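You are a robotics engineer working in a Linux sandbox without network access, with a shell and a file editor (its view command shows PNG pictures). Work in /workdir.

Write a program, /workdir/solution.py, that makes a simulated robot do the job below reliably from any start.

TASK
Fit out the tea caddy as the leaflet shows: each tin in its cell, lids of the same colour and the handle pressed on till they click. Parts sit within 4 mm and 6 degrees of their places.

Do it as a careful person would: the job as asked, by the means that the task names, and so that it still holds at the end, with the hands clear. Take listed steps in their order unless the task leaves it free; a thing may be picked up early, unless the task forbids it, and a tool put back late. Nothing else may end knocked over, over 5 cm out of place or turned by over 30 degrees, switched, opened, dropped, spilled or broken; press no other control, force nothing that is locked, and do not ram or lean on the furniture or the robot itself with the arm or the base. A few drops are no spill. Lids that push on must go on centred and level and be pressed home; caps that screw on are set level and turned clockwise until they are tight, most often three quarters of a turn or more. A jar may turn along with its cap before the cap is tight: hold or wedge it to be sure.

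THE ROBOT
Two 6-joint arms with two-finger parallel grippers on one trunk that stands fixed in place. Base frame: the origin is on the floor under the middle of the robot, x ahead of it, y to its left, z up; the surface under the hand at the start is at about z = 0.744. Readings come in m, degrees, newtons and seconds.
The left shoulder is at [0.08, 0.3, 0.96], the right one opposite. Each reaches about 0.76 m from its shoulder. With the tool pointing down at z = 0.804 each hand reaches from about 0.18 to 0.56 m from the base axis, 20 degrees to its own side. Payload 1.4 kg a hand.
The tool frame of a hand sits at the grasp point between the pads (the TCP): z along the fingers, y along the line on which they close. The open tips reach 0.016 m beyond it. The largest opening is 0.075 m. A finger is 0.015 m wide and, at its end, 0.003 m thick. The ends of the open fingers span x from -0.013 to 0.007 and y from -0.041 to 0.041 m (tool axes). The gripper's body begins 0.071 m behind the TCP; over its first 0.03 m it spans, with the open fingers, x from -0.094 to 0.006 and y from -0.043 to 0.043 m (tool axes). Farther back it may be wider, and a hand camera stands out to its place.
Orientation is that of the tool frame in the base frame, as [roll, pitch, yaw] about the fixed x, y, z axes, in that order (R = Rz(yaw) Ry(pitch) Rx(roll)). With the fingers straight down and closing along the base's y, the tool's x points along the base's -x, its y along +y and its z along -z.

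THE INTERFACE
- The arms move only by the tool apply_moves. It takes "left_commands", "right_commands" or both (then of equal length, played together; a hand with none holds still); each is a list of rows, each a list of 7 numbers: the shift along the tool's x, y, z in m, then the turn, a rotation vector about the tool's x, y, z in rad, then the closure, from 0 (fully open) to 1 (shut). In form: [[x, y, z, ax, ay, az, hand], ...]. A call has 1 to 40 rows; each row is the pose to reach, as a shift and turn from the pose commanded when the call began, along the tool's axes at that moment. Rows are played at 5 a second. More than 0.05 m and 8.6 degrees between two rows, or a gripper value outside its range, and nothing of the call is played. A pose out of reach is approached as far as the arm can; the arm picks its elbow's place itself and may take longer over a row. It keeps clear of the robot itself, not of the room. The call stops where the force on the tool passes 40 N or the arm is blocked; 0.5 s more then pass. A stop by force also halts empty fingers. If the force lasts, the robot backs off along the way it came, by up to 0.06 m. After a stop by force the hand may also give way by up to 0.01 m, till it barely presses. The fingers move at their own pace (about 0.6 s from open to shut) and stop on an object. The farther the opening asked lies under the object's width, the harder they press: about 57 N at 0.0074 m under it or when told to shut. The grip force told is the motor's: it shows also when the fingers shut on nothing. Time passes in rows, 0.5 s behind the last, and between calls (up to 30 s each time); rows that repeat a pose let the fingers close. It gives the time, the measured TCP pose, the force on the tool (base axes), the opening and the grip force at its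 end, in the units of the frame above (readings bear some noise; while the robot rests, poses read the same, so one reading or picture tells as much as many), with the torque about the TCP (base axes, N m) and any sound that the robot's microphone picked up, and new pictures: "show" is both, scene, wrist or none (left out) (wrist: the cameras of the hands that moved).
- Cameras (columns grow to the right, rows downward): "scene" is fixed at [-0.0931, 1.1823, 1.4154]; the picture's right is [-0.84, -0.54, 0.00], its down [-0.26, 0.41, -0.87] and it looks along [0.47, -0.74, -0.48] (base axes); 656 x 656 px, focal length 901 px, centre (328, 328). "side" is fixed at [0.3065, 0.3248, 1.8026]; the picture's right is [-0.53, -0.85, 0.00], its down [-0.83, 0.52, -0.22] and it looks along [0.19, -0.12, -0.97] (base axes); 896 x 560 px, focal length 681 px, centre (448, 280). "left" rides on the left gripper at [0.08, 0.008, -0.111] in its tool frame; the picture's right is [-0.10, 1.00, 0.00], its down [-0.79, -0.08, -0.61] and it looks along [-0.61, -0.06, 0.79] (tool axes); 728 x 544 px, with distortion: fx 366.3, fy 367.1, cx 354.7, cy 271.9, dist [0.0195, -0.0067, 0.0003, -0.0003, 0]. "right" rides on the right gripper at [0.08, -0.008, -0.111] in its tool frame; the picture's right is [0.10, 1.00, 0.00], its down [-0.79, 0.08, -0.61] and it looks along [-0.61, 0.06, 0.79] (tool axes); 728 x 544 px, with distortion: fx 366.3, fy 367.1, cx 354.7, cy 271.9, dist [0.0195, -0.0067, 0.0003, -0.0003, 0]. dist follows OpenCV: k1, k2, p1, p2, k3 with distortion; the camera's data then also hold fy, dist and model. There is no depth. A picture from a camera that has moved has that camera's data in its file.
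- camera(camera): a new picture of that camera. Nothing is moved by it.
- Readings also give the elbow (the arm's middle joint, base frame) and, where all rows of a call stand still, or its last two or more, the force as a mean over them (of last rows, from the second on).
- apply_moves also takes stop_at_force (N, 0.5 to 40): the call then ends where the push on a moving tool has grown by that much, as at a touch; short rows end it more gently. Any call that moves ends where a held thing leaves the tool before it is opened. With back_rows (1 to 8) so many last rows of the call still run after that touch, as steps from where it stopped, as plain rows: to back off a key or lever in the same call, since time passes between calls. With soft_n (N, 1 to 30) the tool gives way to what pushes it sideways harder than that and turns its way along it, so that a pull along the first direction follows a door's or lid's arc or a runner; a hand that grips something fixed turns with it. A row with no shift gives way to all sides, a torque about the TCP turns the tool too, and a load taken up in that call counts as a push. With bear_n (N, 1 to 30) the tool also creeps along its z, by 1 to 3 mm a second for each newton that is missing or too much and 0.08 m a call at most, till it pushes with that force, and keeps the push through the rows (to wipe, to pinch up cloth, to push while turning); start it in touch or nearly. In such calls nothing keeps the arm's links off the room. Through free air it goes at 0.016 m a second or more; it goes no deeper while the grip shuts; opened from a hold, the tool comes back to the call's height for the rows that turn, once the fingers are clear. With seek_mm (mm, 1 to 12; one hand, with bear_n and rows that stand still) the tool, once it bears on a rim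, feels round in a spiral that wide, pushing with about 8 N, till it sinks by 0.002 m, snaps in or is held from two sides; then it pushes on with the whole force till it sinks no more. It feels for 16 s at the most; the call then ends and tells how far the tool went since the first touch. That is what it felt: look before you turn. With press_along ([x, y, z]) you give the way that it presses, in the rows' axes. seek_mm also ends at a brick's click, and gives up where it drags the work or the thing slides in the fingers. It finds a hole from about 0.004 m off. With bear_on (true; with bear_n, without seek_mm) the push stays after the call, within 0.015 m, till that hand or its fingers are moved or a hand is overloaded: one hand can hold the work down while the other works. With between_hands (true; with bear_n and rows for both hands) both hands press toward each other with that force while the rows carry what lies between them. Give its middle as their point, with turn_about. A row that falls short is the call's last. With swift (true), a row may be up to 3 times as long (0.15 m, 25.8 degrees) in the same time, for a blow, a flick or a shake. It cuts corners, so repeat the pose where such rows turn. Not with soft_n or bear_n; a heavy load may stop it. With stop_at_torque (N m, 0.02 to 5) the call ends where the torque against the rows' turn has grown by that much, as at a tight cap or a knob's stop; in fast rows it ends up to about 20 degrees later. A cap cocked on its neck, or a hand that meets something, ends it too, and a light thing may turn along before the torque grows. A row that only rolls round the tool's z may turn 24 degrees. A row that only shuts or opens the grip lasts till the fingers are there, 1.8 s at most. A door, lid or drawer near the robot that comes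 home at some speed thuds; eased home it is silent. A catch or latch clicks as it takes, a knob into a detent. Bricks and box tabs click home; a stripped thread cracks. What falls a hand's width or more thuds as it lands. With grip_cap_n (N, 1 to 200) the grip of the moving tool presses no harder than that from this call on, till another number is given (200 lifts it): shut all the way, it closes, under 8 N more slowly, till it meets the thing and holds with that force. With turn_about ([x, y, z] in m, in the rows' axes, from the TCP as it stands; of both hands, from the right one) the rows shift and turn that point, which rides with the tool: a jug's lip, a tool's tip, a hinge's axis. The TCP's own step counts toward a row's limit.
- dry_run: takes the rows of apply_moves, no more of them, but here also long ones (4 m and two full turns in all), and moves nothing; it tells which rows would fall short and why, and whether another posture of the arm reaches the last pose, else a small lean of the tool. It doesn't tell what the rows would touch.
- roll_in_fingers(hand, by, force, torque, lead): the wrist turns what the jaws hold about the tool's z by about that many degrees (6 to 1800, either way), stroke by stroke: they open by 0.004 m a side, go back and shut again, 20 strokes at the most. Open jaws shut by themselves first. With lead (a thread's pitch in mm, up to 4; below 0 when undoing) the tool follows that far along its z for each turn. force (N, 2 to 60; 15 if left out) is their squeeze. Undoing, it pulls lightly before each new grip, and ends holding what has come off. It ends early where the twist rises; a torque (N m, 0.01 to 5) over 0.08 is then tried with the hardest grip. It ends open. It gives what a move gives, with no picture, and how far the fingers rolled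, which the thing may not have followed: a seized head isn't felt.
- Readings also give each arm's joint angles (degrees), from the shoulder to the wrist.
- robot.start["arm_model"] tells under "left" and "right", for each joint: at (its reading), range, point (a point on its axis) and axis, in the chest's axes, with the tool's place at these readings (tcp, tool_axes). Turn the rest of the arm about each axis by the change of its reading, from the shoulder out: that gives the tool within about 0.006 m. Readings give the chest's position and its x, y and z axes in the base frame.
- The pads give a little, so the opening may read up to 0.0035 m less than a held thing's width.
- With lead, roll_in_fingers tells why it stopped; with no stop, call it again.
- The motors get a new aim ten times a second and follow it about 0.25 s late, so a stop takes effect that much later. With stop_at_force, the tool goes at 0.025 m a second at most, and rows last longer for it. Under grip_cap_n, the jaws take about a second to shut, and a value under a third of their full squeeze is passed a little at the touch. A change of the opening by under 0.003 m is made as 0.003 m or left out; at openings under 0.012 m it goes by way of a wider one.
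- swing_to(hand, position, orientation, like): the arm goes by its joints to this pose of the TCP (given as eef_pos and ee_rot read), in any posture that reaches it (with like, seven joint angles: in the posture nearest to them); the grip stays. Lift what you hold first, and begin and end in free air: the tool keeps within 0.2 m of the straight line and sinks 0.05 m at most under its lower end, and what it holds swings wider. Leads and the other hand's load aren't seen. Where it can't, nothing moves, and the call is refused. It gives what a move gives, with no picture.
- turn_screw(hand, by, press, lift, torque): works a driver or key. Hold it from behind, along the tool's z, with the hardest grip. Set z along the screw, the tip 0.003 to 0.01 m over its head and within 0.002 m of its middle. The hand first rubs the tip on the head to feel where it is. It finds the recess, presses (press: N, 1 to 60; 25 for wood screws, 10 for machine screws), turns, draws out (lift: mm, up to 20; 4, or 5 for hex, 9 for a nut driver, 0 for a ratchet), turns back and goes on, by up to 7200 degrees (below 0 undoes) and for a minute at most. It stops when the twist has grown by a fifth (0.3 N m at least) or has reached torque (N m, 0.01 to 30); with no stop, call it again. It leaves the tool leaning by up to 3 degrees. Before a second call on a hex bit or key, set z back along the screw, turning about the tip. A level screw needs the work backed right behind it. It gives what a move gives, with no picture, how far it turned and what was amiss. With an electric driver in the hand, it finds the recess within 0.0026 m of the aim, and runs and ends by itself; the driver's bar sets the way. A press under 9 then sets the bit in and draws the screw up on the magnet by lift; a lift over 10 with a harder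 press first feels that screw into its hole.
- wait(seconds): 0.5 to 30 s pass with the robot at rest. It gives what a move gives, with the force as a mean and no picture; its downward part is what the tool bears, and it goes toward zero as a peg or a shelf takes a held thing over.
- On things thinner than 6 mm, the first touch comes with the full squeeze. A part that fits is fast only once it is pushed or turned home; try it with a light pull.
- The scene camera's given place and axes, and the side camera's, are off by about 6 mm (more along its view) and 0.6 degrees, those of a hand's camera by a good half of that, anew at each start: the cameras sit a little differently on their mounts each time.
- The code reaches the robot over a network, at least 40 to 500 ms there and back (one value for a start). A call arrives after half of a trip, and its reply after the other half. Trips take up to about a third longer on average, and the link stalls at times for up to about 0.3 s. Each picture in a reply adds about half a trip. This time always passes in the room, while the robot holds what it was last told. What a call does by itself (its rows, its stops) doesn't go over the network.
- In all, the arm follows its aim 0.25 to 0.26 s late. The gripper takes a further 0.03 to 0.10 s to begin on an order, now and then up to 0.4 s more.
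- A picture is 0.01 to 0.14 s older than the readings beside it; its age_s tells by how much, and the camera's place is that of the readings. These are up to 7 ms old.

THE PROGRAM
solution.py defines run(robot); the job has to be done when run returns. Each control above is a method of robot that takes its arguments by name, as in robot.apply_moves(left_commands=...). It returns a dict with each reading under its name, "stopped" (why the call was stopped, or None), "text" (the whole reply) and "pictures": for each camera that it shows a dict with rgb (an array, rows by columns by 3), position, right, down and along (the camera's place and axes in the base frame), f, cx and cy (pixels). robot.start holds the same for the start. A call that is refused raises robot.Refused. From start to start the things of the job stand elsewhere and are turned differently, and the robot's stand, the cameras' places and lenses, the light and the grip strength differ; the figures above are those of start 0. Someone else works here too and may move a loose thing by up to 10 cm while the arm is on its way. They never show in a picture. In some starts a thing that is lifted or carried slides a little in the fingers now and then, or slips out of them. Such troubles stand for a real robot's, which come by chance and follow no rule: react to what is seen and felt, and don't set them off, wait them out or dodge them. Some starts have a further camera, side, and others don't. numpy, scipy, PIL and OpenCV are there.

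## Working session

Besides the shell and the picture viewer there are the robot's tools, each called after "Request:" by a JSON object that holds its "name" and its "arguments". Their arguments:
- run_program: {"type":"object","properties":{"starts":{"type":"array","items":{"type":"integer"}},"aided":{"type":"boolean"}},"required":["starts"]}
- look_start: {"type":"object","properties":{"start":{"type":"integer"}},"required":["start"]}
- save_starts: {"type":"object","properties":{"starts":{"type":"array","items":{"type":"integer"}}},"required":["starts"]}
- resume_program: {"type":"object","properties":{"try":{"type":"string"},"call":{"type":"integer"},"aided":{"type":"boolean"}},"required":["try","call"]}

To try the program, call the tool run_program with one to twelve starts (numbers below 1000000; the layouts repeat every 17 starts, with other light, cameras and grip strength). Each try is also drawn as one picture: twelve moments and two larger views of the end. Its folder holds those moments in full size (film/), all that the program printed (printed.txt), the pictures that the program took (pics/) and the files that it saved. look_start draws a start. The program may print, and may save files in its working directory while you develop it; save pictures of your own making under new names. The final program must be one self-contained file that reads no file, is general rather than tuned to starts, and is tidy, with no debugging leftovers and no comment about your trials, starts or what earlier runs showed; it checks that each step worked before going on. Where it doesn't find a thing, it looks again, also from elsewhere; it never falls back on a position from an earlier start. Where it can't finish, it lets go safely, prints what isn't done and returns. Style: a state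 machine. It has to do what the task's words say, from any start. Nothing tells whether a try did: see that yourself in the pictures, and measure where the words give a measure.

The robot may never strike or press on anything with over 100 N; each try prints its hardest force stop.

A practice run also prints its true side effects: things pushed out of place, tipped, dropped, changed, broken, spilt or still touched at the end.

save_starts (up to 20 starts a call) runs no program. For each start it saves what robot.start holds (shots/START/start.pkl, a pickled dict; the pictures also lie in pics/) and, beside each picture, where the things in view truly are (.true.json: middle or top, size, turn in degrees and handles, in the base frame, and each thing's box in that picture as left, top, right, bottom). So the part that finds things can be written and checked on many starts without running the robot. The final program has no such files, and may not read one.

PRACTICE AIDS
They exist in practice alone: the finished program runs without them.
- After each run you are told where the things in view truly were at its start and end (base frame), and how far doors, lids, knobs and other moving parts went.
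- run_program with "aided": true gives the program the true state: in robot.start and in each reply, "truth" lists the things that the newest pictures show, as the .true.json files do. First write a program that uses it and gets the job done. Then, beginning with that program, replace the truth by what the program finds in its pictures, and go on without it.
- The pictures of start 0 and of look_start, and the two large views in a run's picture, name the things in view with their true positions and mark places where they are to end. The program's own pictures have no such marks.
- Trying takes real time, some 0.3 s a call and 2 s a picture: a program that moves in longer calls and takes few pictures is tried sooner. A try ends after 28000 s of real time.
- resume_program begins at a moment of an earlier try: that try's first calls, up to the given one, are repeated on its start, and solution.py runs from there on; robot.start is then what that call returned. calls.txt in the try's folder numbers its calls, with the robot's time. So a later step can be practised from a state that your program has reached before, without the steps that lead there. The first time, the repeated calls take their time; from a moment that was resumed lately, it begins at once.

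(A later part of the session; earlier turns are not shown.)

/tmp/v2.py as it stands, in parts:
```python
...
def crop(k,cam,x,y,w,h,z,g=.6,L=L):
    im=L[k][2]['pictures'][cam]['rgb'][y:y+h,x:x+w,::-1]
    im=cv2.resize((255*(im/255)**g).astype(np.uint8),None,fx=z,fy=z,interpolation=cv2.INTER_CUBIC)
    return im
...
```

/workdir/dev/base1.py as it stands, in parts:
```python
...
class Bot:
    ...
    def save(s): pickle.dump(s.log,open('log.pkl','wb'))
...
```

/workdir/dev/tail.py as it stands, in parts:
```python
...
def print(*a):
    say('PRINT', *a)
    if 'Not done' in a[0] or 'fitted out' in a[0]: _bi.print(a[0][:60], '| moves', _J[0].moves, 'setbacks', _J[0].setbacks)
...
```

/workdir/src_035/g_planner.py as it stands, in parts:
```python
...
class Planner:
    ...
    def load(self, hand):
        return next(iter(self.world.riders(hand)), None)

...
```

Request:
{"name": "run_program", "arguments": {"starts": [1000,1001,1002,1003,1004,1005,1006,1007,1008,1009,1010,1011], "aided": false}}

```text
start 1000: the program ran to its end; ended at 1490 s after 654 calls; force stops 0; side effects: none; picture: runs/036_start1000/film.png
truly, at the start (base frame, m): tea caddy middle [0.725, 0.168, 0.757], turned -111.0 degrees; long divider middle [0.564, -0.251, 0.759], turned -123.0 degrees; short divider middle [0.497, -0.208, 0.759], turned -123.0 degrees; short divider middle [0.531, -0.23, 0.759], turned -123.0 degrees; green tea tin middle [0.443, 0.258, 0.771], turned 3.0 degrees; red tea tin middle [0.587, 0.374, 0.771], turned 49.0 degrees; yellow tea tin middle [0.473, 0.334, 0.771], turned -110.0 degrees; blue tea tin middle [0.598, 0.205, 0.771], turned 143.0 degrees; orange tea tin middle [0.736, 0.361, 0.771], turned 58.0 degrees;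 purple tea tin middle [0.527, 0.083, 0.771], turned 169.0 degrees; green tin lid middle [0.378, -0.247, 0.742], turned -159.0 degrees; red tin lid middle [0.434, 0.091, 0.742], turned 77.0 degrees; yellow tin lid middle [0.382, -0.03, 0.742], turned 7.0 degrees; blue tin lid middle [0.544, -0.047, 0.742], turned -38.0 degrees; orange tin lid middle [0.718, -0.256, 0.742], turned -121.0 degrees; purple tin lid middle [0.399, -0.157, 0.742], turned -134.0 degrees
truly, at the end (base frame, m): tea caddy middle [0.514, 0.028, 0.757], turned -99.0 degrees; long divider middle [0.513, 0.028, 0.76], turned -99.0 degrees; short divider middle [0.518, 0.057, 0.76], turned 171.0 degrees; short divider middle [0.509, -0.001, 0.76], turned 171.0 degrees; green tea tin middle [0.55, 0.083, 0.777], turned -3.0 degrees; red tea tin middle [0.541, 0.024, 0.777], turned -19.0 degrees; yellow tea tin middle [0.531, -0.034, 0.777], turned 179.0 degrees; blue tea tin middle [0.492, 0.09, 0.777], turned 79.0 degrees; orange tea tin middle [0.484, 0.032, 0.777], turned 79.0 degrees; purple tea tin middle [0.474, -0.026, 0.777], turned 130.0 degrees; green tin lid middle [0.55, 0.083, 0.81], turned -149.0 degrees; red tin lid middle [0.541, 0.024, 0.81], turned 27.0 degrees; yellow tin lid middle [0.531, -0.034, 0.81], turned 8.0 degrees; blue tin lid middle [0.492, 0.09, 0.81], turned -26.0 degrees; orange tin lid middle [0.484, 0.032, 0.81], turned -80.0 degrees; purple tin lid middle [0.474, -0.026, 0.81], turned -133.0 degrees
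The caddy is fitted out.

start 1001: the program ran to its end; ended at 1141 s after 485 calls; force stops 0; side effects: none; picture: runs/036_start1001/film.png
truly, at the start (base frame, m): tea caddy middle [0.497, 0.373, 0.761], turned -166.0 degrees; long divider middle [0.56, 0.047, 0.763], turned -82.0 degrees; short divider middle [0.481, 0.035, 0.763], turned -82.0 degrees; short divider middle [0.521, 0.041, 0.763], turned -82.0 degrees; green tea tin middle [0.549, 0.588, 0.774], turned 95.0 degrees; red tea tin middle [0.4, 0.49, 0.774], turned -101.0 degrees; yellow tea tin middle [0.386, 0.573, 0.774], turned 119.0 degrees; blue tea tin middle [0.332, 0.36, 0.774], turned 70.0 degrees; orange tea tin middle [0.224, 0.401, 0.774], turned 72.0 degrees; purple tea tin middle [0.283, 0.537, 0.774], turned 71.0 degrees; green tin lid middle [0.429, 0.22, 0.746], turned -84.0 degrees; red tin lid middle [0.206, 0.497, 0.746], turned -156.0 degrees; yellow tin lid middle [0.408, -0.087, 0.746], turned 102.0 degrees; blue tin lid middle [0.655, 0.143, 0.746], turned 21.0 degrees; orange tin lid middle [0.326, -0.012, 0.746], turned 89.0 degrees; purple tin lid middle [0.351, 0.112, 0.746], turned 144.0 degrees
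truly, at the end (base frame, m): tea caddy middle [0.487, 0.372, 0.761], turned -167.0 degrees; long divider middle [0.487, 0.371, 0.764], turned 13.0 degrees; short divider middle [0.458, 0.365, 0.764], turned -77.0 degrees; short divider middle [0.516, 0.379, 0.764], turned 103.0 degrees; green tea tin middle [0.549, 0.356, 0.78], turned 68.0 degrees; red tea tin middle [0.493, 0.343, 0.78], turned 172.0 degrees; yellow tea tin middle [0.435, 0.327, 0.78], turned -172.0 degrees; blue tea tin middle [0.535, 0.415, 0.78], turned 114.0 degrees; orange tea tin middle [0.479, 0.401, 0.78], turned 145.0 degrees; purple tea tin middle [0.421, 0.385, 0.78], turned 14.0 degrees; green tin lid middle [0.549, 0.356, 0.814], turned -131.0 degrees; red tin lid middle [0.493, 0.343, 0.814], turned 108.0 degrees; yellow tin lid middle [0.435, 0.327, 0.814], turned -65.0 degrees; blue tin lid middle [0.535, 0.415, 0.814], turned 64.0 degrees; orange tin lid middle [0.479, 0.401, 0.814], turned -98.0 degrees; purple tin lid middle [0.421, 0.385, 0.814], turned 137.0 degrees
The caddy is fitted out.

start 1002: the program ran to its end; ended at 2311 s after 1003 calls; force stops 0; side effects: none; picture: runs/036_start1002/film.png
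truly, at the start (base frame, m): tea caddy middle [0.529, 0.007, 0.752], turned 89.0 degrees; long divider middle [0.507, -0.235, 0.754], turned -100.0 degrees; short divider middle [0.429, -0.221, 0.754], turned -100.0 degrees; short divider middle [0.468, -0.228, 0.754], turned -100.0 degrees; green tea tin middle [0.632, 0.293, 0.766], turned -26.0 degrees; red tea tin middle [0.442, 0.346, 0.766], turned 94.0 degrees; yellow tea tin middle [0.459, 0.265, 0.766], turned -13.0 degrees; blue tea tin middle [0.758, 0.318, 0.766], turned -97.0 degrees; orange tea tin middle [0.659, 0.008, 0.766], turned -160.0 degrees; purple tea tin middle [0.718, 0.12, 0.766], turned -73.0 degrees; green tin lid middle [0.367, -0.124, 0.737], turned 75.0 degrees; red tin lid middle [0.466, 0.177, 0.737], turned 157.0 degrees; yellow tin lid middle [0.665, -0.11, 0.737], turned 134.0 degrees; blue tin lid middle [0.317, -0.224, 0.737], turned 169.0 degrees; orange tin lid middle [0.389, -0.385, 0.737], turned -58.0 degrees; purple tin lid middle [0.409, 0.094, 0.737], turned 13.0 degrees
truly, at the end (base frame, m): tea caddy middle [0.52, 0.004, 0.752], turned 89.0 degrees; long divider middle [0.519, 0.004, 0.755], turned -91.0 degrees; short divider middle [0.52, 0.034, 0.755], turned 179.0 degrees; short divider middle [0.519, -0.025, 0.755], turned 179.0 degrees; green tea tin middle [0.488, -0.052, 0.772], turned -89.0 degrees; red tea tin middle [0.489, 0.007, 0.772], turned 33.0 degrees; yellow tea tin middle [0.489, 0.062, 0.772], turned 153.0 degrees; blue tea tin middle [0.548, -0.054, 0.772], turned -89.0 degrees; orange tea tin middle [0.548, 0.004, 0.772], turned -171.0 degrees; purple tea tin middle [0.549, 0.064, 0.772], turned -55.0 degrees; green tin lid middle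 [0.488, -0.052, 0.806], turned 175.0 degrees; red tin lid middle [0.489, 0.007, 0.806], turned 126.0 degrees; yellow tin lid middle [0.489, 0.062, 0.806], turned 114.0 degrees; blue tin lid middle [0.548, -0.054, 0.806], turned 118.0 degrees; orange tin lid middle [0.548, 0.004, 0.806], turned 71.0 degrees; purple tin lid middle [0.549, 0.064, 0.806], turned 13.0 degrees
ENTER: the handle doesn't go in
ENTER: the handle doesn't go in
The caddy is fitted out.

start 1003: the program ran to its end; ended at 1112 s after 521 calls; force stops 0; side effects: none; picture: runs/036_start1003/film.png
truly, at the start (base frame, m): tea caddy middle [0.527, 0.186, 0.762], turned -84.0 degrees; long divider middle [0.655, -0.04, 0.764], turned -87.0 degrees; short divider middle [0.575, -0.044, 0.764], turned -87.0 degrees; short divider middle [0.615, -0.042, 0.764], turned -87.0 degrees; green tea tin middle [0.339, 0.387, 0.775], turned -168.0 degrees; red tea tin middle [0.451, 0.381, 0.775], turned 99.0 degrees; yellow tea tin middle [0.641, 0.268, 0.775], turned -166.0 degrees; blue tea tin middle [0.653, 0.123, 0.775], turned 71.0 degrees; orange tea tin middle [0.385, 0.247, 0.775], turned 168.0 degrees; purple tea tin middle [0.548, 0.367, 0.775], turned 20.0 degrees; green tin lid middle [0.42, -0.048, 0.747], turned 166.0 degrees; red tin lid middle [0.346, 0.524, 0.747], turned -77.0 degrees; yellow tin lid middle [0.392, 0.08, 0.747], turned 52.0 degrees; blue tin lid middle [0.473, -0.18, 0.747], turned 81.0 degrees; orange tin lid middle [0.362, -0.2, 0.747], turned 71.0 degrees; purple tin lid middle [0.378, 0.165, 0.747], turned 25.0 degrees
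truly, at the end (base frame, m): tea caddy middle [0.523, 0.186, 0.762], turned -84.0 degrees; long divider middle [0.522, 0.187, 0.765], turned -84.0 degrees; short divider middle [0.519, 0.216, 0.765], turned 6.0 degrees; short divider middle [0.526, 0.158, 0.765], turned 6.0 degrees; green tea tin middle [0.543, 0.25, 0.781], turned -91.0 degrees; red tea tin middle [0.55, 0.191, 0.781], turned -105.0 degrees; yellow tea tin middle [0.556, 0.133, 0.781], turned 171.0 degrees; blue tea tin middle [0.485, 0.241, 0.781], turned 137.0 degrees; orange tea tin middle [0.491, 0.186, 0.781], turned -131.0 degrees; purple tea tin middle [0.498, 0.127, 0.781], turned -13.0 degrees; green tin lid middle [0.543, 0.25, 0.815], turned -158.0 degrees; red tin lid middle [0.55, 0.191, 0.815], turned -130.0 degrees; yellow tin lid middle [0.556, 0.133, 0.815], turned 67.0 degrees; blue tin lid middle [0.485, 0.241, 0.815], turned -72.0 degrees; orange tin lid middle [0.491, 0.186, 0.815], turned 98.0 degrees; purple tin lid middle [0.498, 0.127, 0.815], turned -38.0 degrees
The caddy is fitted out.

start 1004: the program ran to its end; ended at 1221 s after 486 calls; force stops 0; side effects: none; picture: runs/036_start1004/film.png
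truly, at the start (base frame, m): tea caddy middle [0.468, 0.4, 0.758], turned -81.0 degrees; long divider middle [0.557, 0.129, 0.76], turned -63.0 degrees; short divider middle [0.486, 0.093, 0.76], turned -63.0 degrees; short divider middle [0.521, 0.111, 0.76], turned -63.0 degrees; green tea tin middle [0.629, 0.735, 0.771], turned 151.0 degrees; red tea tin middle [0.229, 0.677, 0.771], turned 131.0 degrees; yellow tea tin middle [0.477, 0.584, 0.771], turned 60.0 degrees; blue tea tin middle [0.299, 0.345, 0.771], turned -74.0 degrees; orange tea tin middle [0.465, 0.724, 0.771], turned -119.0 degrees; purple tea tin middle [0.592, 0.388, 0.771], turned 38.0 degrees; green tin lid middle [0.364, 0.274, 0.743], turned 171.0 degrees; red tin lid middle [0.33, 0.438, 0.743], turned 24.0 degrees; yellow tin lid middle [0.313, 0.186, 0.743], turned 17.0 degrees; blue tin lid middle [0.389, 0.0, 0.743], turned -130.0 degrees; orange tin lid middle [0.331, 0.08, 0.743], turned -29.0 degrees; purple tin lid middle [0.32, 0.579, 0.743], turned 157.0 degrees
truly, at the end (base frame, m): tea caddy middle [0.461, 0.399, 0.758], turned -81.0 degrees; long divider middle [0.461, 0.399, 0.761], turned 99.0 degrees; short divider middle [0.456, 0.428, 0.761], turned 9.0 degrees; short divider middle [0.465, 0.369, 0.761], turned 9.0 degrees; green tea tin middle [0.479, 0.463, 0.777], turned 84.0 degrees; red tea tin middle [0.49, 0.404, 0.777], turned -173.0 degrees; yellow tea tin middle [0.497, 0.346, 0.777], turned -10.0 degrees; blue tea tin middle [0.421, 0.452, 0.777], turned 45.0 degrees; orange tea tin middle [0.43, 0.394, 0.777], turned 161.0 degrees; purple tea tin middle [0.439, 0.337, 0.777], turned 8.0 degrees; green tin lid middle [0.479, 0.463, 0.811], turned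 -51.0 degrees; red tin lid middle [0.49, 0.404, 0.811], turned 23.0 degrees; yellow tin lid middle [0.497, 0.346, 0.811], turned 146.0 degrees; blue tin lid middle [0.421, 0.452, 0.811], turned -41.0 degrees; orange tin lid middle [0.43, 0.394, 0.811], turned 60.0 degrees; purple tin lid middle [0.439, 0.337, 0.811], turned 76.0 degrees
LIFT: stopped in row 9 (left hand): the held thing left the tool; the commanded pose is now the measured one
The caddy is fitted out.

start 1005: the program ran to its end; ended at 1317 s after 541 calls; force stops 0; side effects: none; picture: runs/036_start1005/film.png
truly, at the start (base frame, m): tea caddy middle [0.539, 0.169, 0.761], turned 22.0 degrees; long divider middle [0.694, -0.048, 0.763], turned -68.0 degrees; short divider middle [0.62, -0.078, 0.763], turned -68.0 degrees; short divider middle [0.657, -0.063, 0.763], turned -68.0 degrees; green tea tin middle [0.444, 0.524, 0.774], turned -81.0 degrees; red tea tin middle [0.579, 0.464, 0.774], turned 118.0 degrees; yellow tea tin middle [0.384, 0.372, 0.774], turned 83.0 degrees; blue tea tin middle [0.349, 0.47, 0.774], turned 109.0 degrees; orange tea tin middle [0.427, 0.288, 0.774], turned 161.0 degrees; purple tea tin middle [0.522, 0.586, 0.774], turned -33.0 degrees; green tin lid middle [0.387, 0.074, 0.746], turned 1.0 degrees; red tin lid middle [0.294, 0.386, 0.746], turned 15.0 degrees; yellow tin lid middle [0.515, 0.021, 0.746], turned -79.0 degrees; blue tin lid middle [0.447, -0.226, 0.746], turned -179.0 degrees; orange tin lid middle [0.524, -0.109, 0.746], turned -4.0 degrees; purple tin lid middle [0.547, 0.343, 0.746], turned 20.0 degrees
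truly, at the end (base frame, m): tea caddy middle [0.536, 0.169, 0.761], turned 22.0 degrees; long divider middle [0.536, 0.17, 0.764], turned 22.0 degrees; short divider middle [0.509, 0.158, 0.764], turned -68.0 degrees; short divider middle [0.563, 0.18, 0.764], turned -68.0 degrees; green tea tin middle [0.468, 0.176, 0.78], turned -159.0 degrees; red tea tin middle [0.522, 0.198, 0.78], turned 101.0 degrees; yellow tea tin middle [0.577, 0.22, 0.78], turned 24.0 degrees; blue tea tin middle [0.49, 0.121, 0.78], turned -100.0 degrees; orange tea tin middle [0.544, 0.143, 0.78], turned -57.0 degrees; purple tea tin middle [0.599, 0.165, 0.78], turned -91.0 degrees; green tin lid middle [0.468, 0.176, 0.814], turned 92.0 degrees; red tin lid middle [0.522, 0.198, 0.814], turned 56.0 degrees; yellow tin lid middle [0.577, 0.22, 0.814], turned 2.0 degrees; blue tin lid middle [0.49, 0.121, 0.814], turned 32.0 degrees; orange tin lid middle [0.544, 0.143, 0.814], turned 17.0 degrees; purple tin lid middle [0.599, 0.165, 0.814], turned 3.0 degrees
The caddy is fitted out.

start 1006: the program ran to its end; ended at 1360 s after 570 calls; force stops 0; side effects: none; picture: runs/036_start1006/film.png
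truly, at the start (base frame, m): tea caddy middle [0.598, 0.064, 0.759], turned 6.0 degrees; long divider middle [0.567, -0.155, 0.761], turned -67.0 degrees; short divider middle [0.493, -0.186, 0.761], turned -67.0 degrees; short divider middle [0.53, -0.171, 0.761], turned -67.0 degrees; green tea tin middle [0.48, 0.32, 0.773], turned -39.0 degrees; red tea tin middle [0.647, 0.189, 0.773], turned -82.0 degrees; yellow tea tin middle [0.391, 0.313, 0.773], turned 159.0 degrees; blue tea tin middle [0.499, 0.197, 0.773], turned 4.0 degrees; orange tea tin middle [0.658, 0.423, 0.773], turned 90.0 degrees; purple tea tin middle [0.562, 0.354, 0.773], turned 120.0 degrees; green tin lid middle [0.377, -0.117, 0.744], turned 79.0 degrees; red tin lid middle [0.443, 0.417, 0.744], turned -6.0 degrees; yellow tin lid middle [0.39, -0.217, 0.744], turned -23.0 degrees; blue tin lid middle [0.51, -0.362, 0.744], turned -70.0 degrees; orange tin lid middle [0.406, -0.313, 0.744], turned 77.0 degrees; purple tin lid middle [0.408, 0.088, 0.744], turned -73.0 degrees
truly, at the end (base frame, m): tea caddy middle [0.411, 0.005, 0.759], turned 18.0 degrees; long divider middle [0.411, 0.005, 0.762], turned 18.0 degrees; short divider middle [0.439, 0.015, 0.762], turned 108.0 degrees; short divider middle [0.382, -0.004, 0.762], turned 108.0 degrees; green tea tin middle [0.344, 0.013, 0.779], turned 110.0 degrees; red tea tin middle [0.4, 0.033, 0.779], turned -53.0 degrees; yellow tea tin middle [0.455, 0.051, 0.779], turned -139.0 degrees; blue tea tin middle [0.362, -0.04, 0.779], turned -177.0 degrees; orange tea tin middle [0.418, -0.023, 0.779], turned 40.0 degrees; purple tea tin middle [0.473, -0.003, 0.779], turned 66.0 degrees; green tin lid middle [0.344, 0.013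, 0.813], turned -104.0 degrees; red tin lid middle [0.4, 0.033, 0.813], turned -137.0 degrees; yellow tin lid middle [0.455, 0.051, 0.813], turned 35.0 degrees; blue tin lid middle [0.362, -0.04, 0.813], turned -81.0 degrees; orange tin lid middle [0.418, -0.023, 0.813], turned 135.0 degrees; purple tin lid middle [0.473, -0.003, 0.813], turned 14.0 degrees
LIFT: stopped in row 8 (left hand): the held thing left the tool; the commanded pose is now the measured one
The caddy is fitted out.

start 1007: the program ran to its end; ended at 1415 s after 541 calls; force stops 0; side effects: none; picture: runs/036_start1007/film.png
truly, at the start (base frame, m): tea caddy middle [0.498, 0.125, 0.752], turned -80.0 degrees; long divider middle [0.689, -0.091, 0.754], turned -84.0 degrees; short divider middle [0.609, -0.099, 0.754], turned -84.0 degrees; short divider middle [0.649, -0.095, 0.754], turned -84.0 degrees; green tea tin middle [0.45, 0.468, 0.766], turned 117.0 degrees; red tea tin middle [0.429, 0.272, 0.766], turned -7.0 degrees; yellow tea tin middle [0.358, 0.481, 0.766], turned 75.0 degrees; blue tea tin middle [0.559, 0.297, 0.766], turned 87.0 degrees; orange tea tin middle [0.338, 0.374, 0.766], turned -106.0 degrees; purple tea tin middle [0.546, 0.421, 0.766], turned -141.0 degrees; green tin lid middle [0.623, 0.223, 0.737], turned -57.0 degrees; red tin lid middle [0.237, 0.469, 0.737], turned -171.0 degrees; yellow tin lid middle [0.425, -0.077, 0.737], turned -23.0 degrees; blue tin lid middle [0.337, -0.114, 0.737], turned -34.0 degrees; orange tin lid middle [0.486, -0.213, 0.737], turned -107.0 degrees; purple tin lid middle [0.244, 0.383, 0.737], turned 91.0 degrees
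truly, at the end (base frame, m): tea caddy middle [0.494, 0.127, 0.752], turned -80.0 degrees; long divider middle [0.494, 0.127, 0.755], turned -80.0 degrees; short divider middle [0.499, 0.098, 0.755], turned 10.0 degrees; short divider middle [0.489, 0.156, 0.755], turned 10.0 degrees; green tea tin middle [0.512, 0.191, 0.772], turned 87.0 degrees; red tea tin middle [0.521, 0.133, 0.772], turned 3.0 degrees; yellow tea tin middle [0.53, 0.075, 0.772], turned 26.0 degrees; blue tea tin middle [0.453, 0.182, 0.772], turned 148.0 degrees; orange tea tin middle [0.463, 0.121, 0.772], turned -8.0 degrees; purple tea tin middle [0.473, 0.064, 0.772], turned -32.0 degrees; green tin lid middle [0.512, 0.191, 0.805], turned -87.0 degrees; red tin lid middle [0.521, 0.133, 0.805], turned -72.0 degrees; yellow tin lid middle [0.53, 0.075, 0.805], turned -82.0 degrees; blue tin lid middle [0.453, 0.182, 0.805], turned -38.0 degrees; orange tin lid middle [0.463, 0.121, 0.805], turned -48.0 degrees; purple tin lid middle [0.473, 0.064, 0.805], turned -79.0 degrees
The caddy is fitted out.

start 1008: the program ran to its end; ended at 1265 s after 570 calls; force stops 0; side effects: none; picture: runs/036_start1008/film.png
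truly, at the start (base frame, m): tea caddy middle [0.465, 0.143, 0.757], turned -78.0 degrees; long divider middle [0.607, -0.085, 0.759], turned -88.0 degrees; short divider middle [0.527, -0.088, 0.759], turned -88.0 degrees; short divider middle [0.567, -0.087, 0.759], turned -88.0 degrees; green tea tin middle [0.281, 0.463, 0.771], turned -79.0 degrees; red tea tin middle [0.626, 0.22, 0.771], turned -108.0 degrees; yellow tea tin middle [0.508, 0.325, 0.771], turned 66.0 degrees; blue tea tin middle [0.635, 0.434, 0.771], turned -120.0 degrees; orange tea tin middle [0.353, 0.302, 0.771], turned 52.0 degrees; purple tea tin middle [0.519, 0.489, 0.771], turned -115.0 degrees; green tin lid middle [0.423, -0.032, 0.742], turned -137.0 degrees; red tin lid middle [0.219, 0.238, 0.742], turned -95.0 degrees; yellow tin lid middle [0.439, -0.172, 0.742], turned 114.0 degrees; blue tin lid middle [0.317, -0.013, 0.742], turned -158.0 degrees; orange tin lid middle [0.459, -0.28, 0.742], turned -19.0 degrees; purple tin lid middle [0.315, 0.174, 0.742], turned -156.0 degrees
truly, at the end (base frame, m): tea caddy middle [0.42, 0.143, 0.757], turned -90.0 degrees; long divider middle [0.42, 0.143, 0.76], turned -90.0 degrees; short divider middle [0.42, 0.114, 0.76], turned 0.0 degrees; short divider middle [0.42, 0.173, 0.76], turned 0.0 degrees; green tea tin middle [0.447, 0.205, 0.777], turned 163.0 degrees; red tea tin middle [0.447, 0.146, 0.777], turned -168.0 degrees; yellow tea tin middle [0.45, 0.085, 0.777], turned -144.0 degrees; blue tea tin middle [0.389, 0.203, 0.777], turned -178.0 degrees; orange tea tin middle [0.389, 0.141, 0.777], turned 160.0 degrees; purple tea tin middle [0.389, 0.084, 0.777], turned -164.0 degrees; green tin lid middle [0.447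, 0.205, 0.81], turned -128.0 degrees; red tin lid middle [0.447, 0.146, 0.81], turned 25.0 degrees; yellow tin lid middle [0.45, 0.085, 0.81], turned -16.0 degrees; blue tin lid middle [0.389, 0.203, 0.81], turned -108.0 degrees; orange tin lid middle [0.389, 0.141, 0.81], turned -38.0 degrees; purple tin lid middle [0.389, 0.084, 0.81], turned -155.0 degrees
The caddy is fitted out.

start 1009: the program ran to its end; ended at 1304 s after 511 calls; force stops 0; side effects: none; picture: runs/036_start1009/film.png
truly, at the start (base frame, m): tea caddy middle [0.503, -0.001, 0.759], turned -92.0 degrees; long divider middle [0.559, -0.288, 0.761], turned -86.0 degrees; short divider middle [0.479, -0.293, 0.761], turned -86.0 degrees; short divider middle [0.519, -0.29, 0.761], turned -86.0 degrees; green tea tin middle [0.336, 0.335, 0.772], turned 132.0 degrees; red tea tin middle [0.518, 0.18, 0.772], turned -149.0 degrees; yellow tea tin middle [0.426, 0.212, 0.772], turned -85.0 degrees; blue tea tin middle [0.512, 0.381, 0.772], turned -80.0 degrees; orange tea tin middle [0.623, 0.277, 0.772], turned 144.0 degrees; purple tea tin middle [0.61, 0.184, 0.772], turned 125.0 degrees; green tin lid middle [0.37, -0.05, 0.744], turned 148.0 degrees; red tin lid middle [0.333, 0.059, 0.744], turned -41.0 degrees; yellow tin lid middle [0.395, -0.206, 0.744], turned 73.0 degrees; blue tin lid middle [0.735, -0.266, 0.744], turned 31.0 degrees; orange tin lid middle [0.309, -0.255, 0.744], turned -91.0 degrees; purple tin lid middle [0.307, -0.163, 0.744], turned 63.0 degrees
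truly, at the end (base frame, m): tea caddy middle [0.455, -0.005, 0.759], turned -70.0 degrees; long divider middle [0.454, -0.005, 0.762], turned 110.0 degrees; short divider middle [0.465, -0.032, 0.762], turned 20.0 degrees; short divider middle [0.444, 0.023, 0.762], turned 20.0 degrees; green tea tin middle [0.46, 0.062, 0.778], turned -170.0 degrees; red tea tin middle [0.48, 0.007, 0.778], turned 171.0 degrees; yellow tea tin middle [0.499, -0.049, 0.778], turned -116.0 degrees; blue tea tin middle [0.405, 0.039, 0.778], turned 155.0 degrees; orange tea tin middle [0.425, -0.014, 0.778], turned 44.0 degrees; purple tea tin middle [0.445, -0.069, 0.778], turned 125.0 degrees; green tin lid middle [0.46, 0.062, 0.812], turned -12.0 degrees; red tin lid middle [0.48, 0.007, 0.812], turned 168.0 degrees; yellow tin lid middle [0.499, -0.049, 0.812], turned 102.0 degrees; blue tin lid middle [0.405, 0.039, 0.812], turned 100.0 degrees; orange tin lid middle [0.425, -0.014, 0.812], turned -41.0 degrees; purple tin lid middle [0.445, -0.069, 0.812], turned 33.0 degrees
The caddy is fitted out.

start 1010: the program ran to its end; ended at 1216 s after 565 calls; force stops 0; side effects: none; picture: runs/036_start1010/film.png
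truly, at the start (base frame, m): tea caddy middle [0.534, 0.052, 0.758], turned -96.0 degrees; long divider middle [0.62, -0.194, 0.76], turned -86.0 degrees; short divider middle [0.54, -0.2, 0.76], turned -86.0 degrees; short divider middle [0.58, -0.197, 0.76], turned -86.0 degrees; green tea tin middle [0.421, 0.395, 0.772], turned -47.0 degrees; red tea tin middle [0.655, 0.363, 0.772], turned 42.0 degrees; yellow tea tin middle [0.402, 0.172, 0.772], turned 159.0 degrees; blue tea tin middle [0.592, 0.257, 0.772], turned 1.0 degrees; orange tea tin middle [0.39, 0.261, 0.772], turned -178.0 degrees; purple tea tin middle [0.473, 0.258, 0.772], turned 76.0 degrees; green tin lid middle [0.366, -0.048, 0.743], turned 89.0 degrees; red tin lid middle [0.672, 0.071, 0.743], turned 164.0 degrees; yellow tin lid middle [0.458, -0.363, 0.743], turned -97.0 degrees; blue tin lid middle [0.381, -0.259, 0.743], turned 170.0 degrees; orange tin lid middle [0.453, -0.255, 0.743], turned -99.0 degrees; purple tin lid middle [0.41, 0.028, 0.743], turned 3.0 degrees
truly, at the end (base frame, m): tea caddy middle [0.469, 0.03, 0.758], turned -96.0 degrees; long divider middle [0.469, 0.03, 0.761], turned -96.0 degrees; short divider middle [0.472, 0.06, 0.761], turned 174.0 degrees; short divider middle [0.466, 0.001, 0.761], turned 175.0 degrees; green tea tin middle [0.502, 0.086, 0.778], turned -112.0 degrees; red tea tin middle [0.496, 0.03, 0.778], turned -32.0 degrees; yellow tea tin middle [0.49, -0.03, 0.778], turned 113.0 degrees; blue tea tin middle [0.443, 0.092, 0.778], turned -16.0 degrees; orange tea tin middle [0.438, 0.035, 0.778], turned 56.0 degrees; purple tea tin middle [0.433, -0.028, 0.778], turned 28.0 degrees; green tin lid middle [0.502, 0.086, 0.812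], turned 33.0 degrees; red tin lid middle [0.496, 0.03, 0.812], turned 147.0 degrees; yellow tin lid middle [0.49, -0.03, 0.812], turned -32.0 degrees; blue tin lid middle [0.443, 0.092, 0.812], turned 154.0 degrees; orange tin lid middle [0.438, 0.035, 0.812], turned -55.0 degrees; purple tin lid middle [0.433, -0.028, 0.812], turned 67.0 degrees
The caddy is fitted out.

start 1011: the program ran to its end; ended at 1148 s after 471 calls; force stops 0; side effects: none; picture: runs/036_start1011/film.png
truly, at the start (base frame, m): tea caddy middle [0.494, 0.036, 0.753], turned -99.0 degrees; long divider middle [0.545, -0.237, 0.755], turned -95.0 degrees; short divider middle [0.465, -0.229, 0.755], turned -95.0 degrees; short divider middle [0.505, -0.233, 0.755], turned -95.0 degrees; green tea tin middle [0.544, 0.247, 0.766], turned 81.0 degrees; red tea tin middle [0.38, 0.448, 0.766], turned 11.0 degrees; yellow tea tin middle [0.628, 0.027, 0.766], turned -85.0 degrees; blue tea tin middle [0.471, 0.361, 0.766], turned 102.0 degrees; orange tea tin middle [0.285, 0.355, 0.766], turned -72.0 degrees; purple tea tin middle [0.626, 0.363, 0.766], turned 75.0 degrees; green tin lid middle [0.344, 0.115, 0.738], turned 19.0 degrees; red tin lid middle [0.368, 0.203, 0.738], turned -9.0 degrees; yellow tin lid middle [0.35, -0.198, 0.738], turned 3.0 degrees; blue tin lid middle [0.34, -0.103, 0.738], turned 99.0 degrees; orange tin lid middle [0.334, 0.006, 0.738], turned -67.0 degrees; purple tin lid middle [0.367, 0.31, 0.738], turned -166.0 degrees
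truly, at the end (base frame, m): tea caddy middle [0.487, 0.032, 0.753], turned -99.0 degrees; long divider middle [0.486, 0.033, 0.756], turned -99.0 degrees; short divider middle [0.491, 0.062, 0.756], turned 171.0 degrees; short divider middle [0.482, 0.004, 0.756], turned 171.0 degrees; green tea tin middle [0.523, 0.088, 0.772], turned 62.0 degrees; red tea tin middle [0.514, 0.031, 0.772], turned -77.0 degrees; yellow tea tin middle [0.504, -0.031, 0.772], turned -74.0 degrees; blue tea tin middle [0.466, 0.094, 0.772], turned 13.0 degrees; orange tea tin middle [0.456, 0.04, 0.772], turned 121.0 degrees; purple tea tin middle [0.447, -0.019, 0.772], turned 107.0 degrees; green tin lid middle [0.523, 0.088, 0.806], turned 80.0 degrees; red tin lid middle [0.514, 0.031, 0.806], turned 29.0 degrees; yellow tin lid middle [0.504, -0.031, 0.806], turned -96.0 degrees; blue tin lid middle [0.466, 0.094, 0.806], turned -78.0 degrees; orange tin lid middle [0.456, 0.04, 0.806], turned -66.0 degrees; purple tin lid middle [0.447, -0.019, 0.806], turned 55.0 degrees
The caddy is fitted out.
```

```bash
cd /workdir && ls runs/036_start1000 runs/036_start1000/film; ls runs/036_start1000/pics | tail -8; python -c "
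from PIL import Image
print(Image.open('runs/036_start1000/film.png').size)"
```

```text
runs/036_start1000:
calls.txt
film
film.png
pics
printed.txt
solution.py

runs/036_start1000/film:
00_0s.png
01_59s.png
02_100s.png
03_167s.png
04_263s.png
05_366s.png
06_555s.png
07_728s.png
08_896s.png
09_1109s.png
10_1298s.png
11_1490s.png
712_right.json
712_right.png
715_left.json
715_left.png
715_right.json
715_right.png
715_scene.json
715_scene.png
(1280, 1000)
```

View /workdir/runs/036_start1002/film.png

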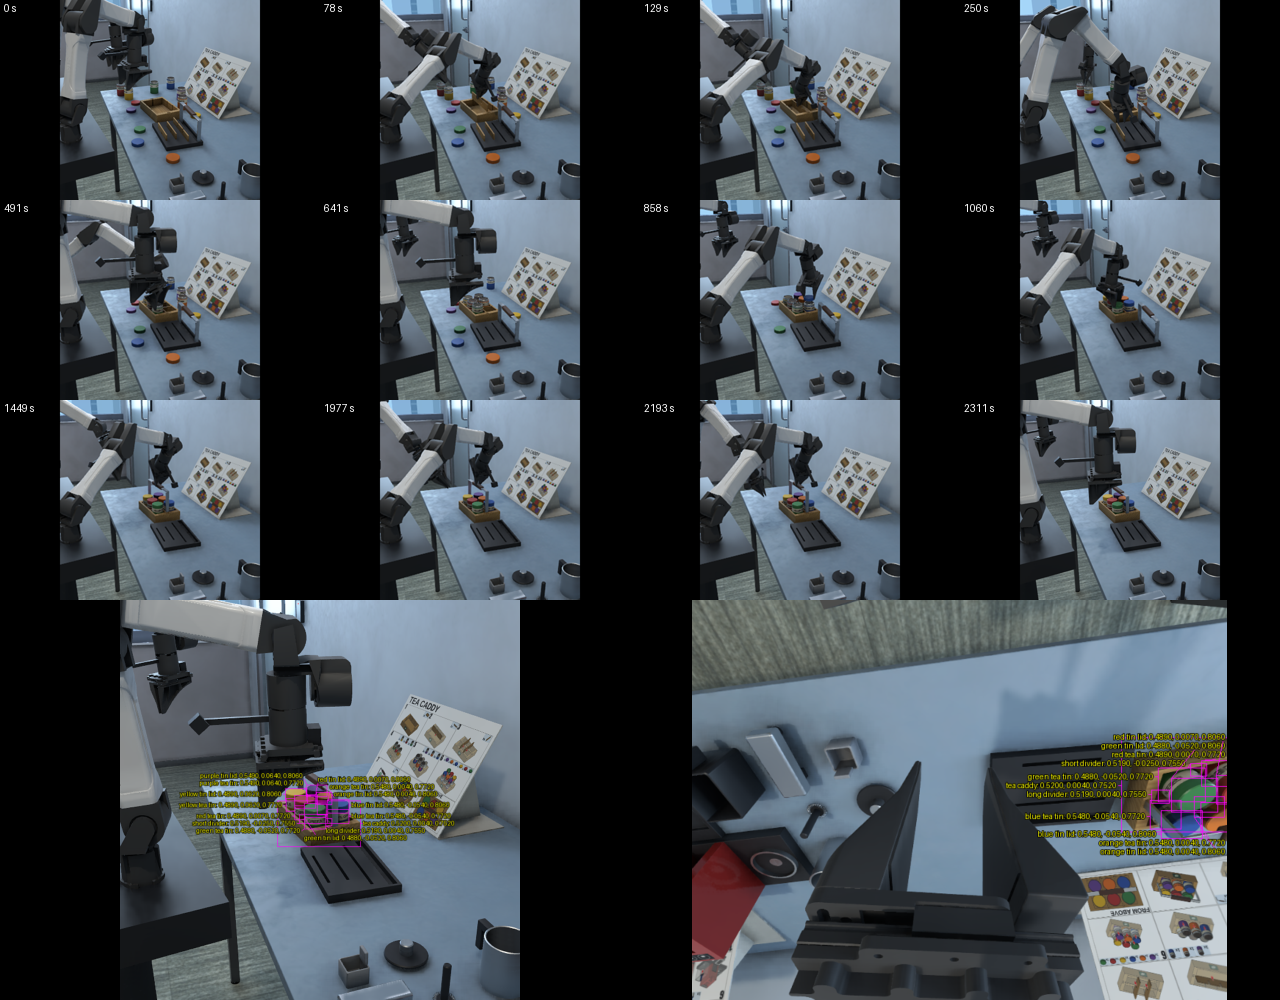

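```bash
cd /workdir && cat runs/036_start1000/pics/715_scene.json | head -c 700; echo; cat > dev/ends.py <<'EOF'
"""python dev/ends.py RUN start:x,y ... -> v/a.png: crops of the last pictures round the caddy"""
import sys, glob, json, os, numpy as np
from PIL import Image, ImageDraw
run = int(sys.argv[1]); tiles = []
for arg in sys.argv[2:]:
    s, xy = arg.split(':'); p = np.array([*map(float, xy.split(',')), 0.80])
    d = 'runs/%03d_start%s/pics/' % (run, s)
    fs = sorted(glob.glob(d + '*.png'), key=lambda f: -int(os.path.basename(f).split('_')[0]))[:6]
    cand = []
    for f in fs:
        j = json.load(open(f[:-3] + 'json')); im = Image.open(f)
        v = p - j['position']; z = v @ j['along']; F = j.get('f', j.get('fx'))
        if z < 0.03: continue
        u, w = j['cx'] + F * (v @ j['right']) / z, j['cy'] + F * (v @ j['down']) / z
        r = F * 0.125 / z
        if 0 < u < im.width and 0 < w < im.height:
            t = im.crop((int(u - r), int(w - r), int(u + r), int(w + r))).resize((300, 300), Image.LANCZOS)
            ImageDraw.Draw(t).text((3, 3), s + ' ' + os.path.basename(f), fill='yellow')
            cand.append(('scene' in f or 'side' in f, t))
    fixed = [t for k, t in cand if k][:2]; wrist = [t for k, t in cand if not k][::-1]
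    tiles.append((fixed + wrist)[:3])
sheet = Image.new('RGB', (1800, 300 * ((len(tiles) + 1) // 2)))
for i, ts in enumerate(tiles):
    for k, t in enumerate(ts): sheet.paste(t, (900 * (i % 2) + 300 * k, 300 * (i // 2)))
sheet.save('v/a.png')
EOF
python dev/ends.py 36 1000:.514,.028 1001:.487,.372 1002:.52,.004 1003:.523,.186 1004:.461,.399 1005:.536,.169 && cp v/a.png v/b.png && python dev/ends.py 36 1006:.411,.005 1007:.494,.127 1008:.42,.143 1009:.455,-.005 1010:.469,.03 1011:.487,.032
```

```text
{"position": [0.5203, 0.9579, 1.1451], "right": [-0.9995, -0.0314, 0.0], "down": [-0.0097, 0.3084, -0.9512], "along": [0.0298, -0.9507, -0.3086], "f": 590.7, "cx": 328.0, "cy": 328.0, "age_s": 0.088}
```

View /workdir/v/b.png

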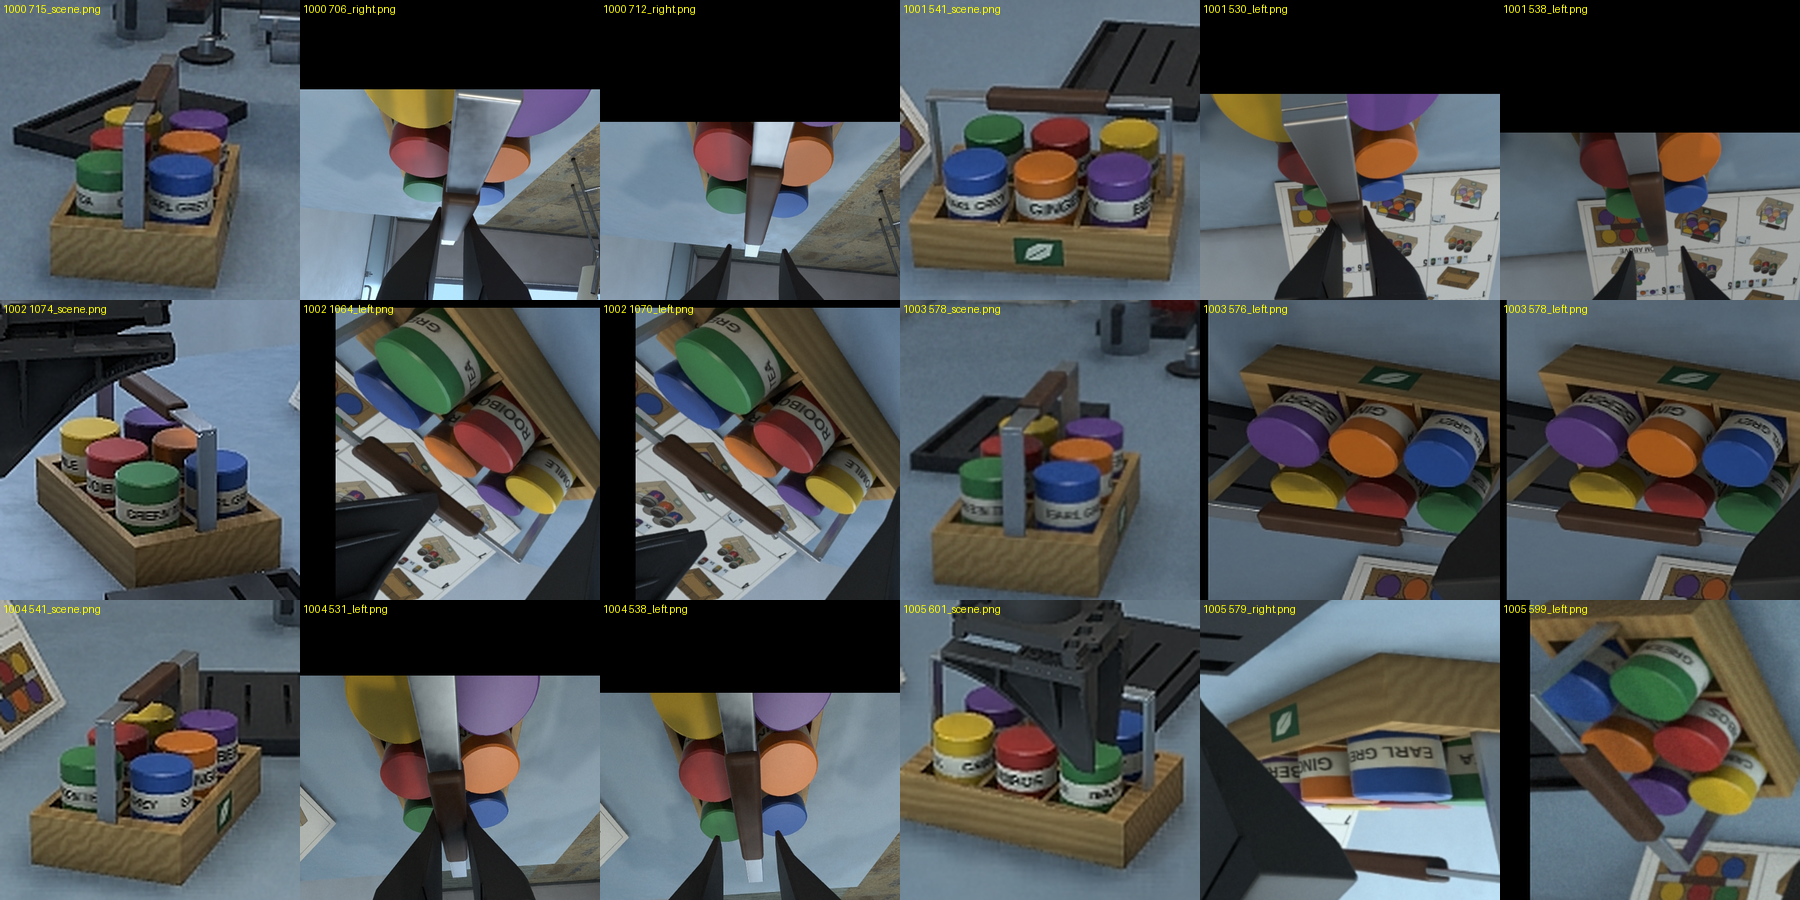

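View /workdir/v/a.png

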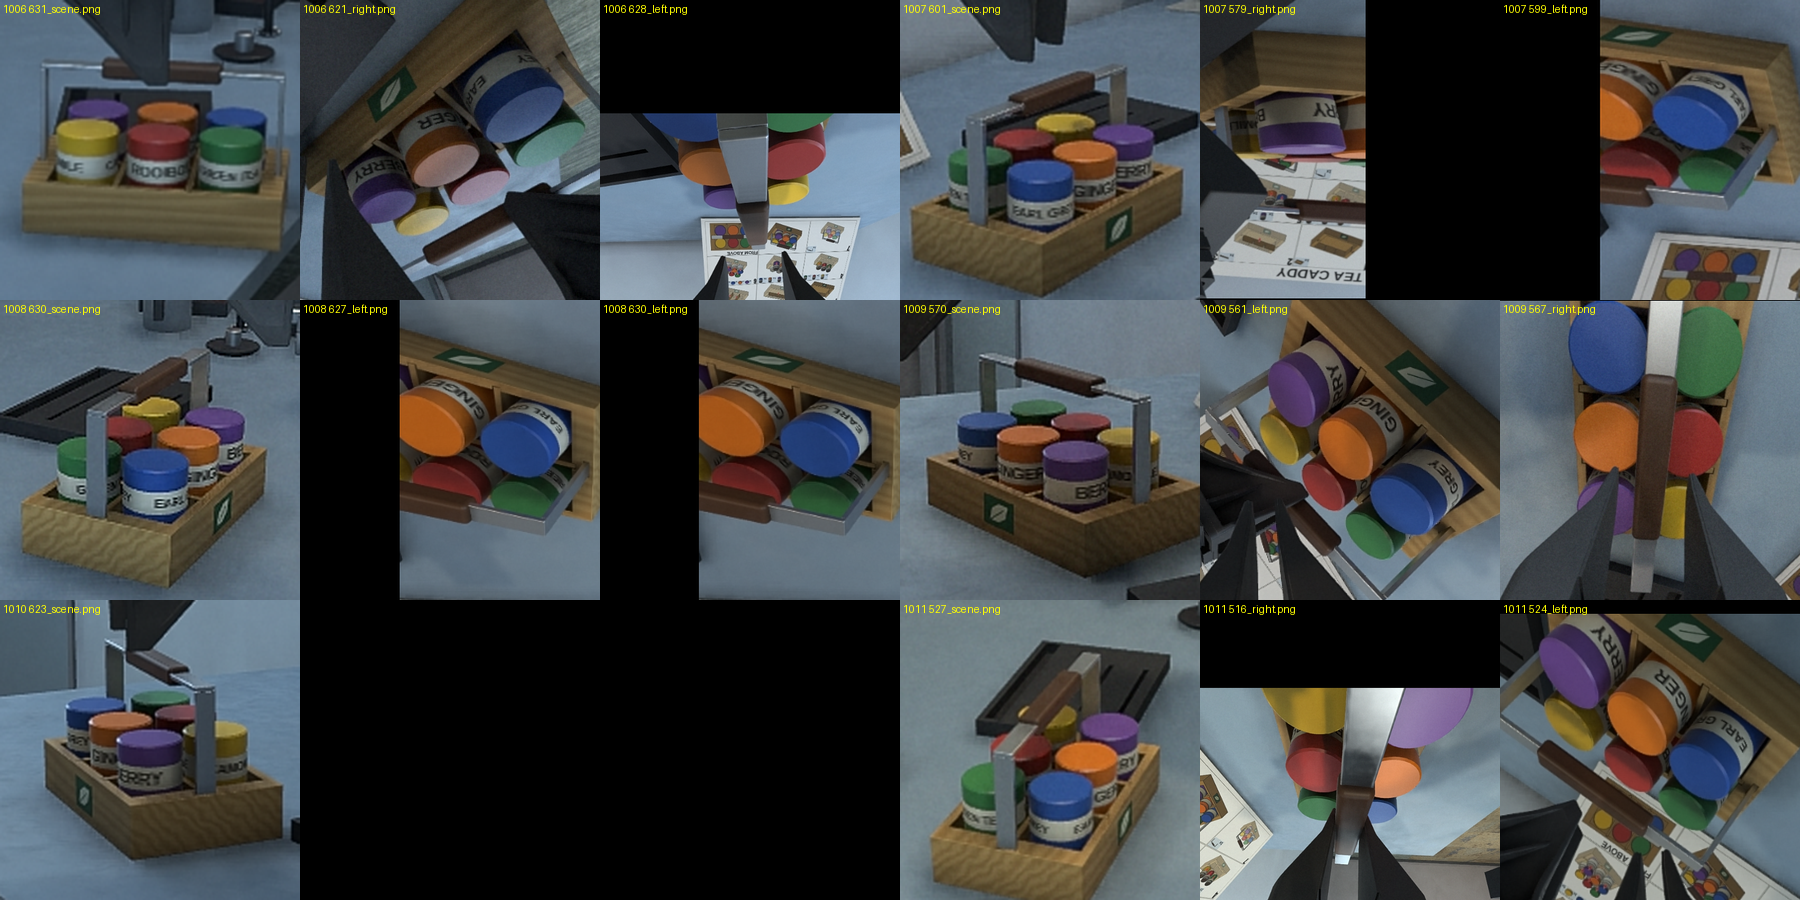

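```bash
cd /workdir && head -3 runs/036_start1000/calls.txt | cut -c1-300; for d in runs/036_*; do echo -n "$(basename $d | cut -c10-):$(grep -c -i -E 'snap|click' $d/calls.txt)/$(grep -c -i thud $d/calls.txt) "; done; echo; ls shots | sort -n | tr '\n' ' '; ls shots/18/pics 2>/dev/null; head -c 600 shots/18/pics/*scene.true.json
```

```text
1 5.5 s apply_moves
2 6.4 s apply_moves
3 9.6 s apply_moves
1000:0/0 1001:0/0 1002:0/0 1003:0/0 1004:0/0 1005:0/0 1006:0/0 1007:0/0 1008:0/0 1009:0/0 1010:0/0 1011:0/0 
0 1 2 3 4 5 6 7 8 9 10 11 12 13 14 15 16 17 18 19 20 21 22 23 24 25 26 27 28 29 30 31 32 33 34 35 36 37 38 39 40 41 42 43 44 45 46 47 48 49 50 51 52 53 54 55 56 57 58 59 60 61 62 63 64 65 66 67 68 69 70 71 72 73 74 75 76 77 78 79 80 81 82 83 84 85 86 87 88 89 90 91 92 93 94 95 96 000_left.json
000_left.png
000_left.true.json
000_right.json
000_right.png
000_right.true.json
000_scene.json
000_scene.png
000_scene.true.json
000_side.json
000_side.png
000_side.true.json
{"time_s": 0.0, "things": [{"name": "tea caddy", "centre": [0.544, -0.06, 0.752], "size": [0.21, 0.129, 0.044], "yaw": -126.0, "tilt": 0, "foot_top_z": [0.73, 0.774], "box": [259, 349, 369, 417]}, {"name": "long divider", "centre": [0.415, -0.314, 0.754], "size": [0.178, 0.005, 0.038], "yaw": -108.0, "tilt": 0, "foot_top_z": [0.735, 0.773], "box": [346, 321, 354, 352]}, {"name": "short divider", "centre": [0.339, -0.289, 0.754], "size": [0.119, 0.005, 0.038], "yaw": -108.0, "tilt": 0, "foot_top_z": [0.735, 0.773], "box": [383, 325, 387, 350]}, {"name": "short divider", "centre": [0.377, -0.301
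```

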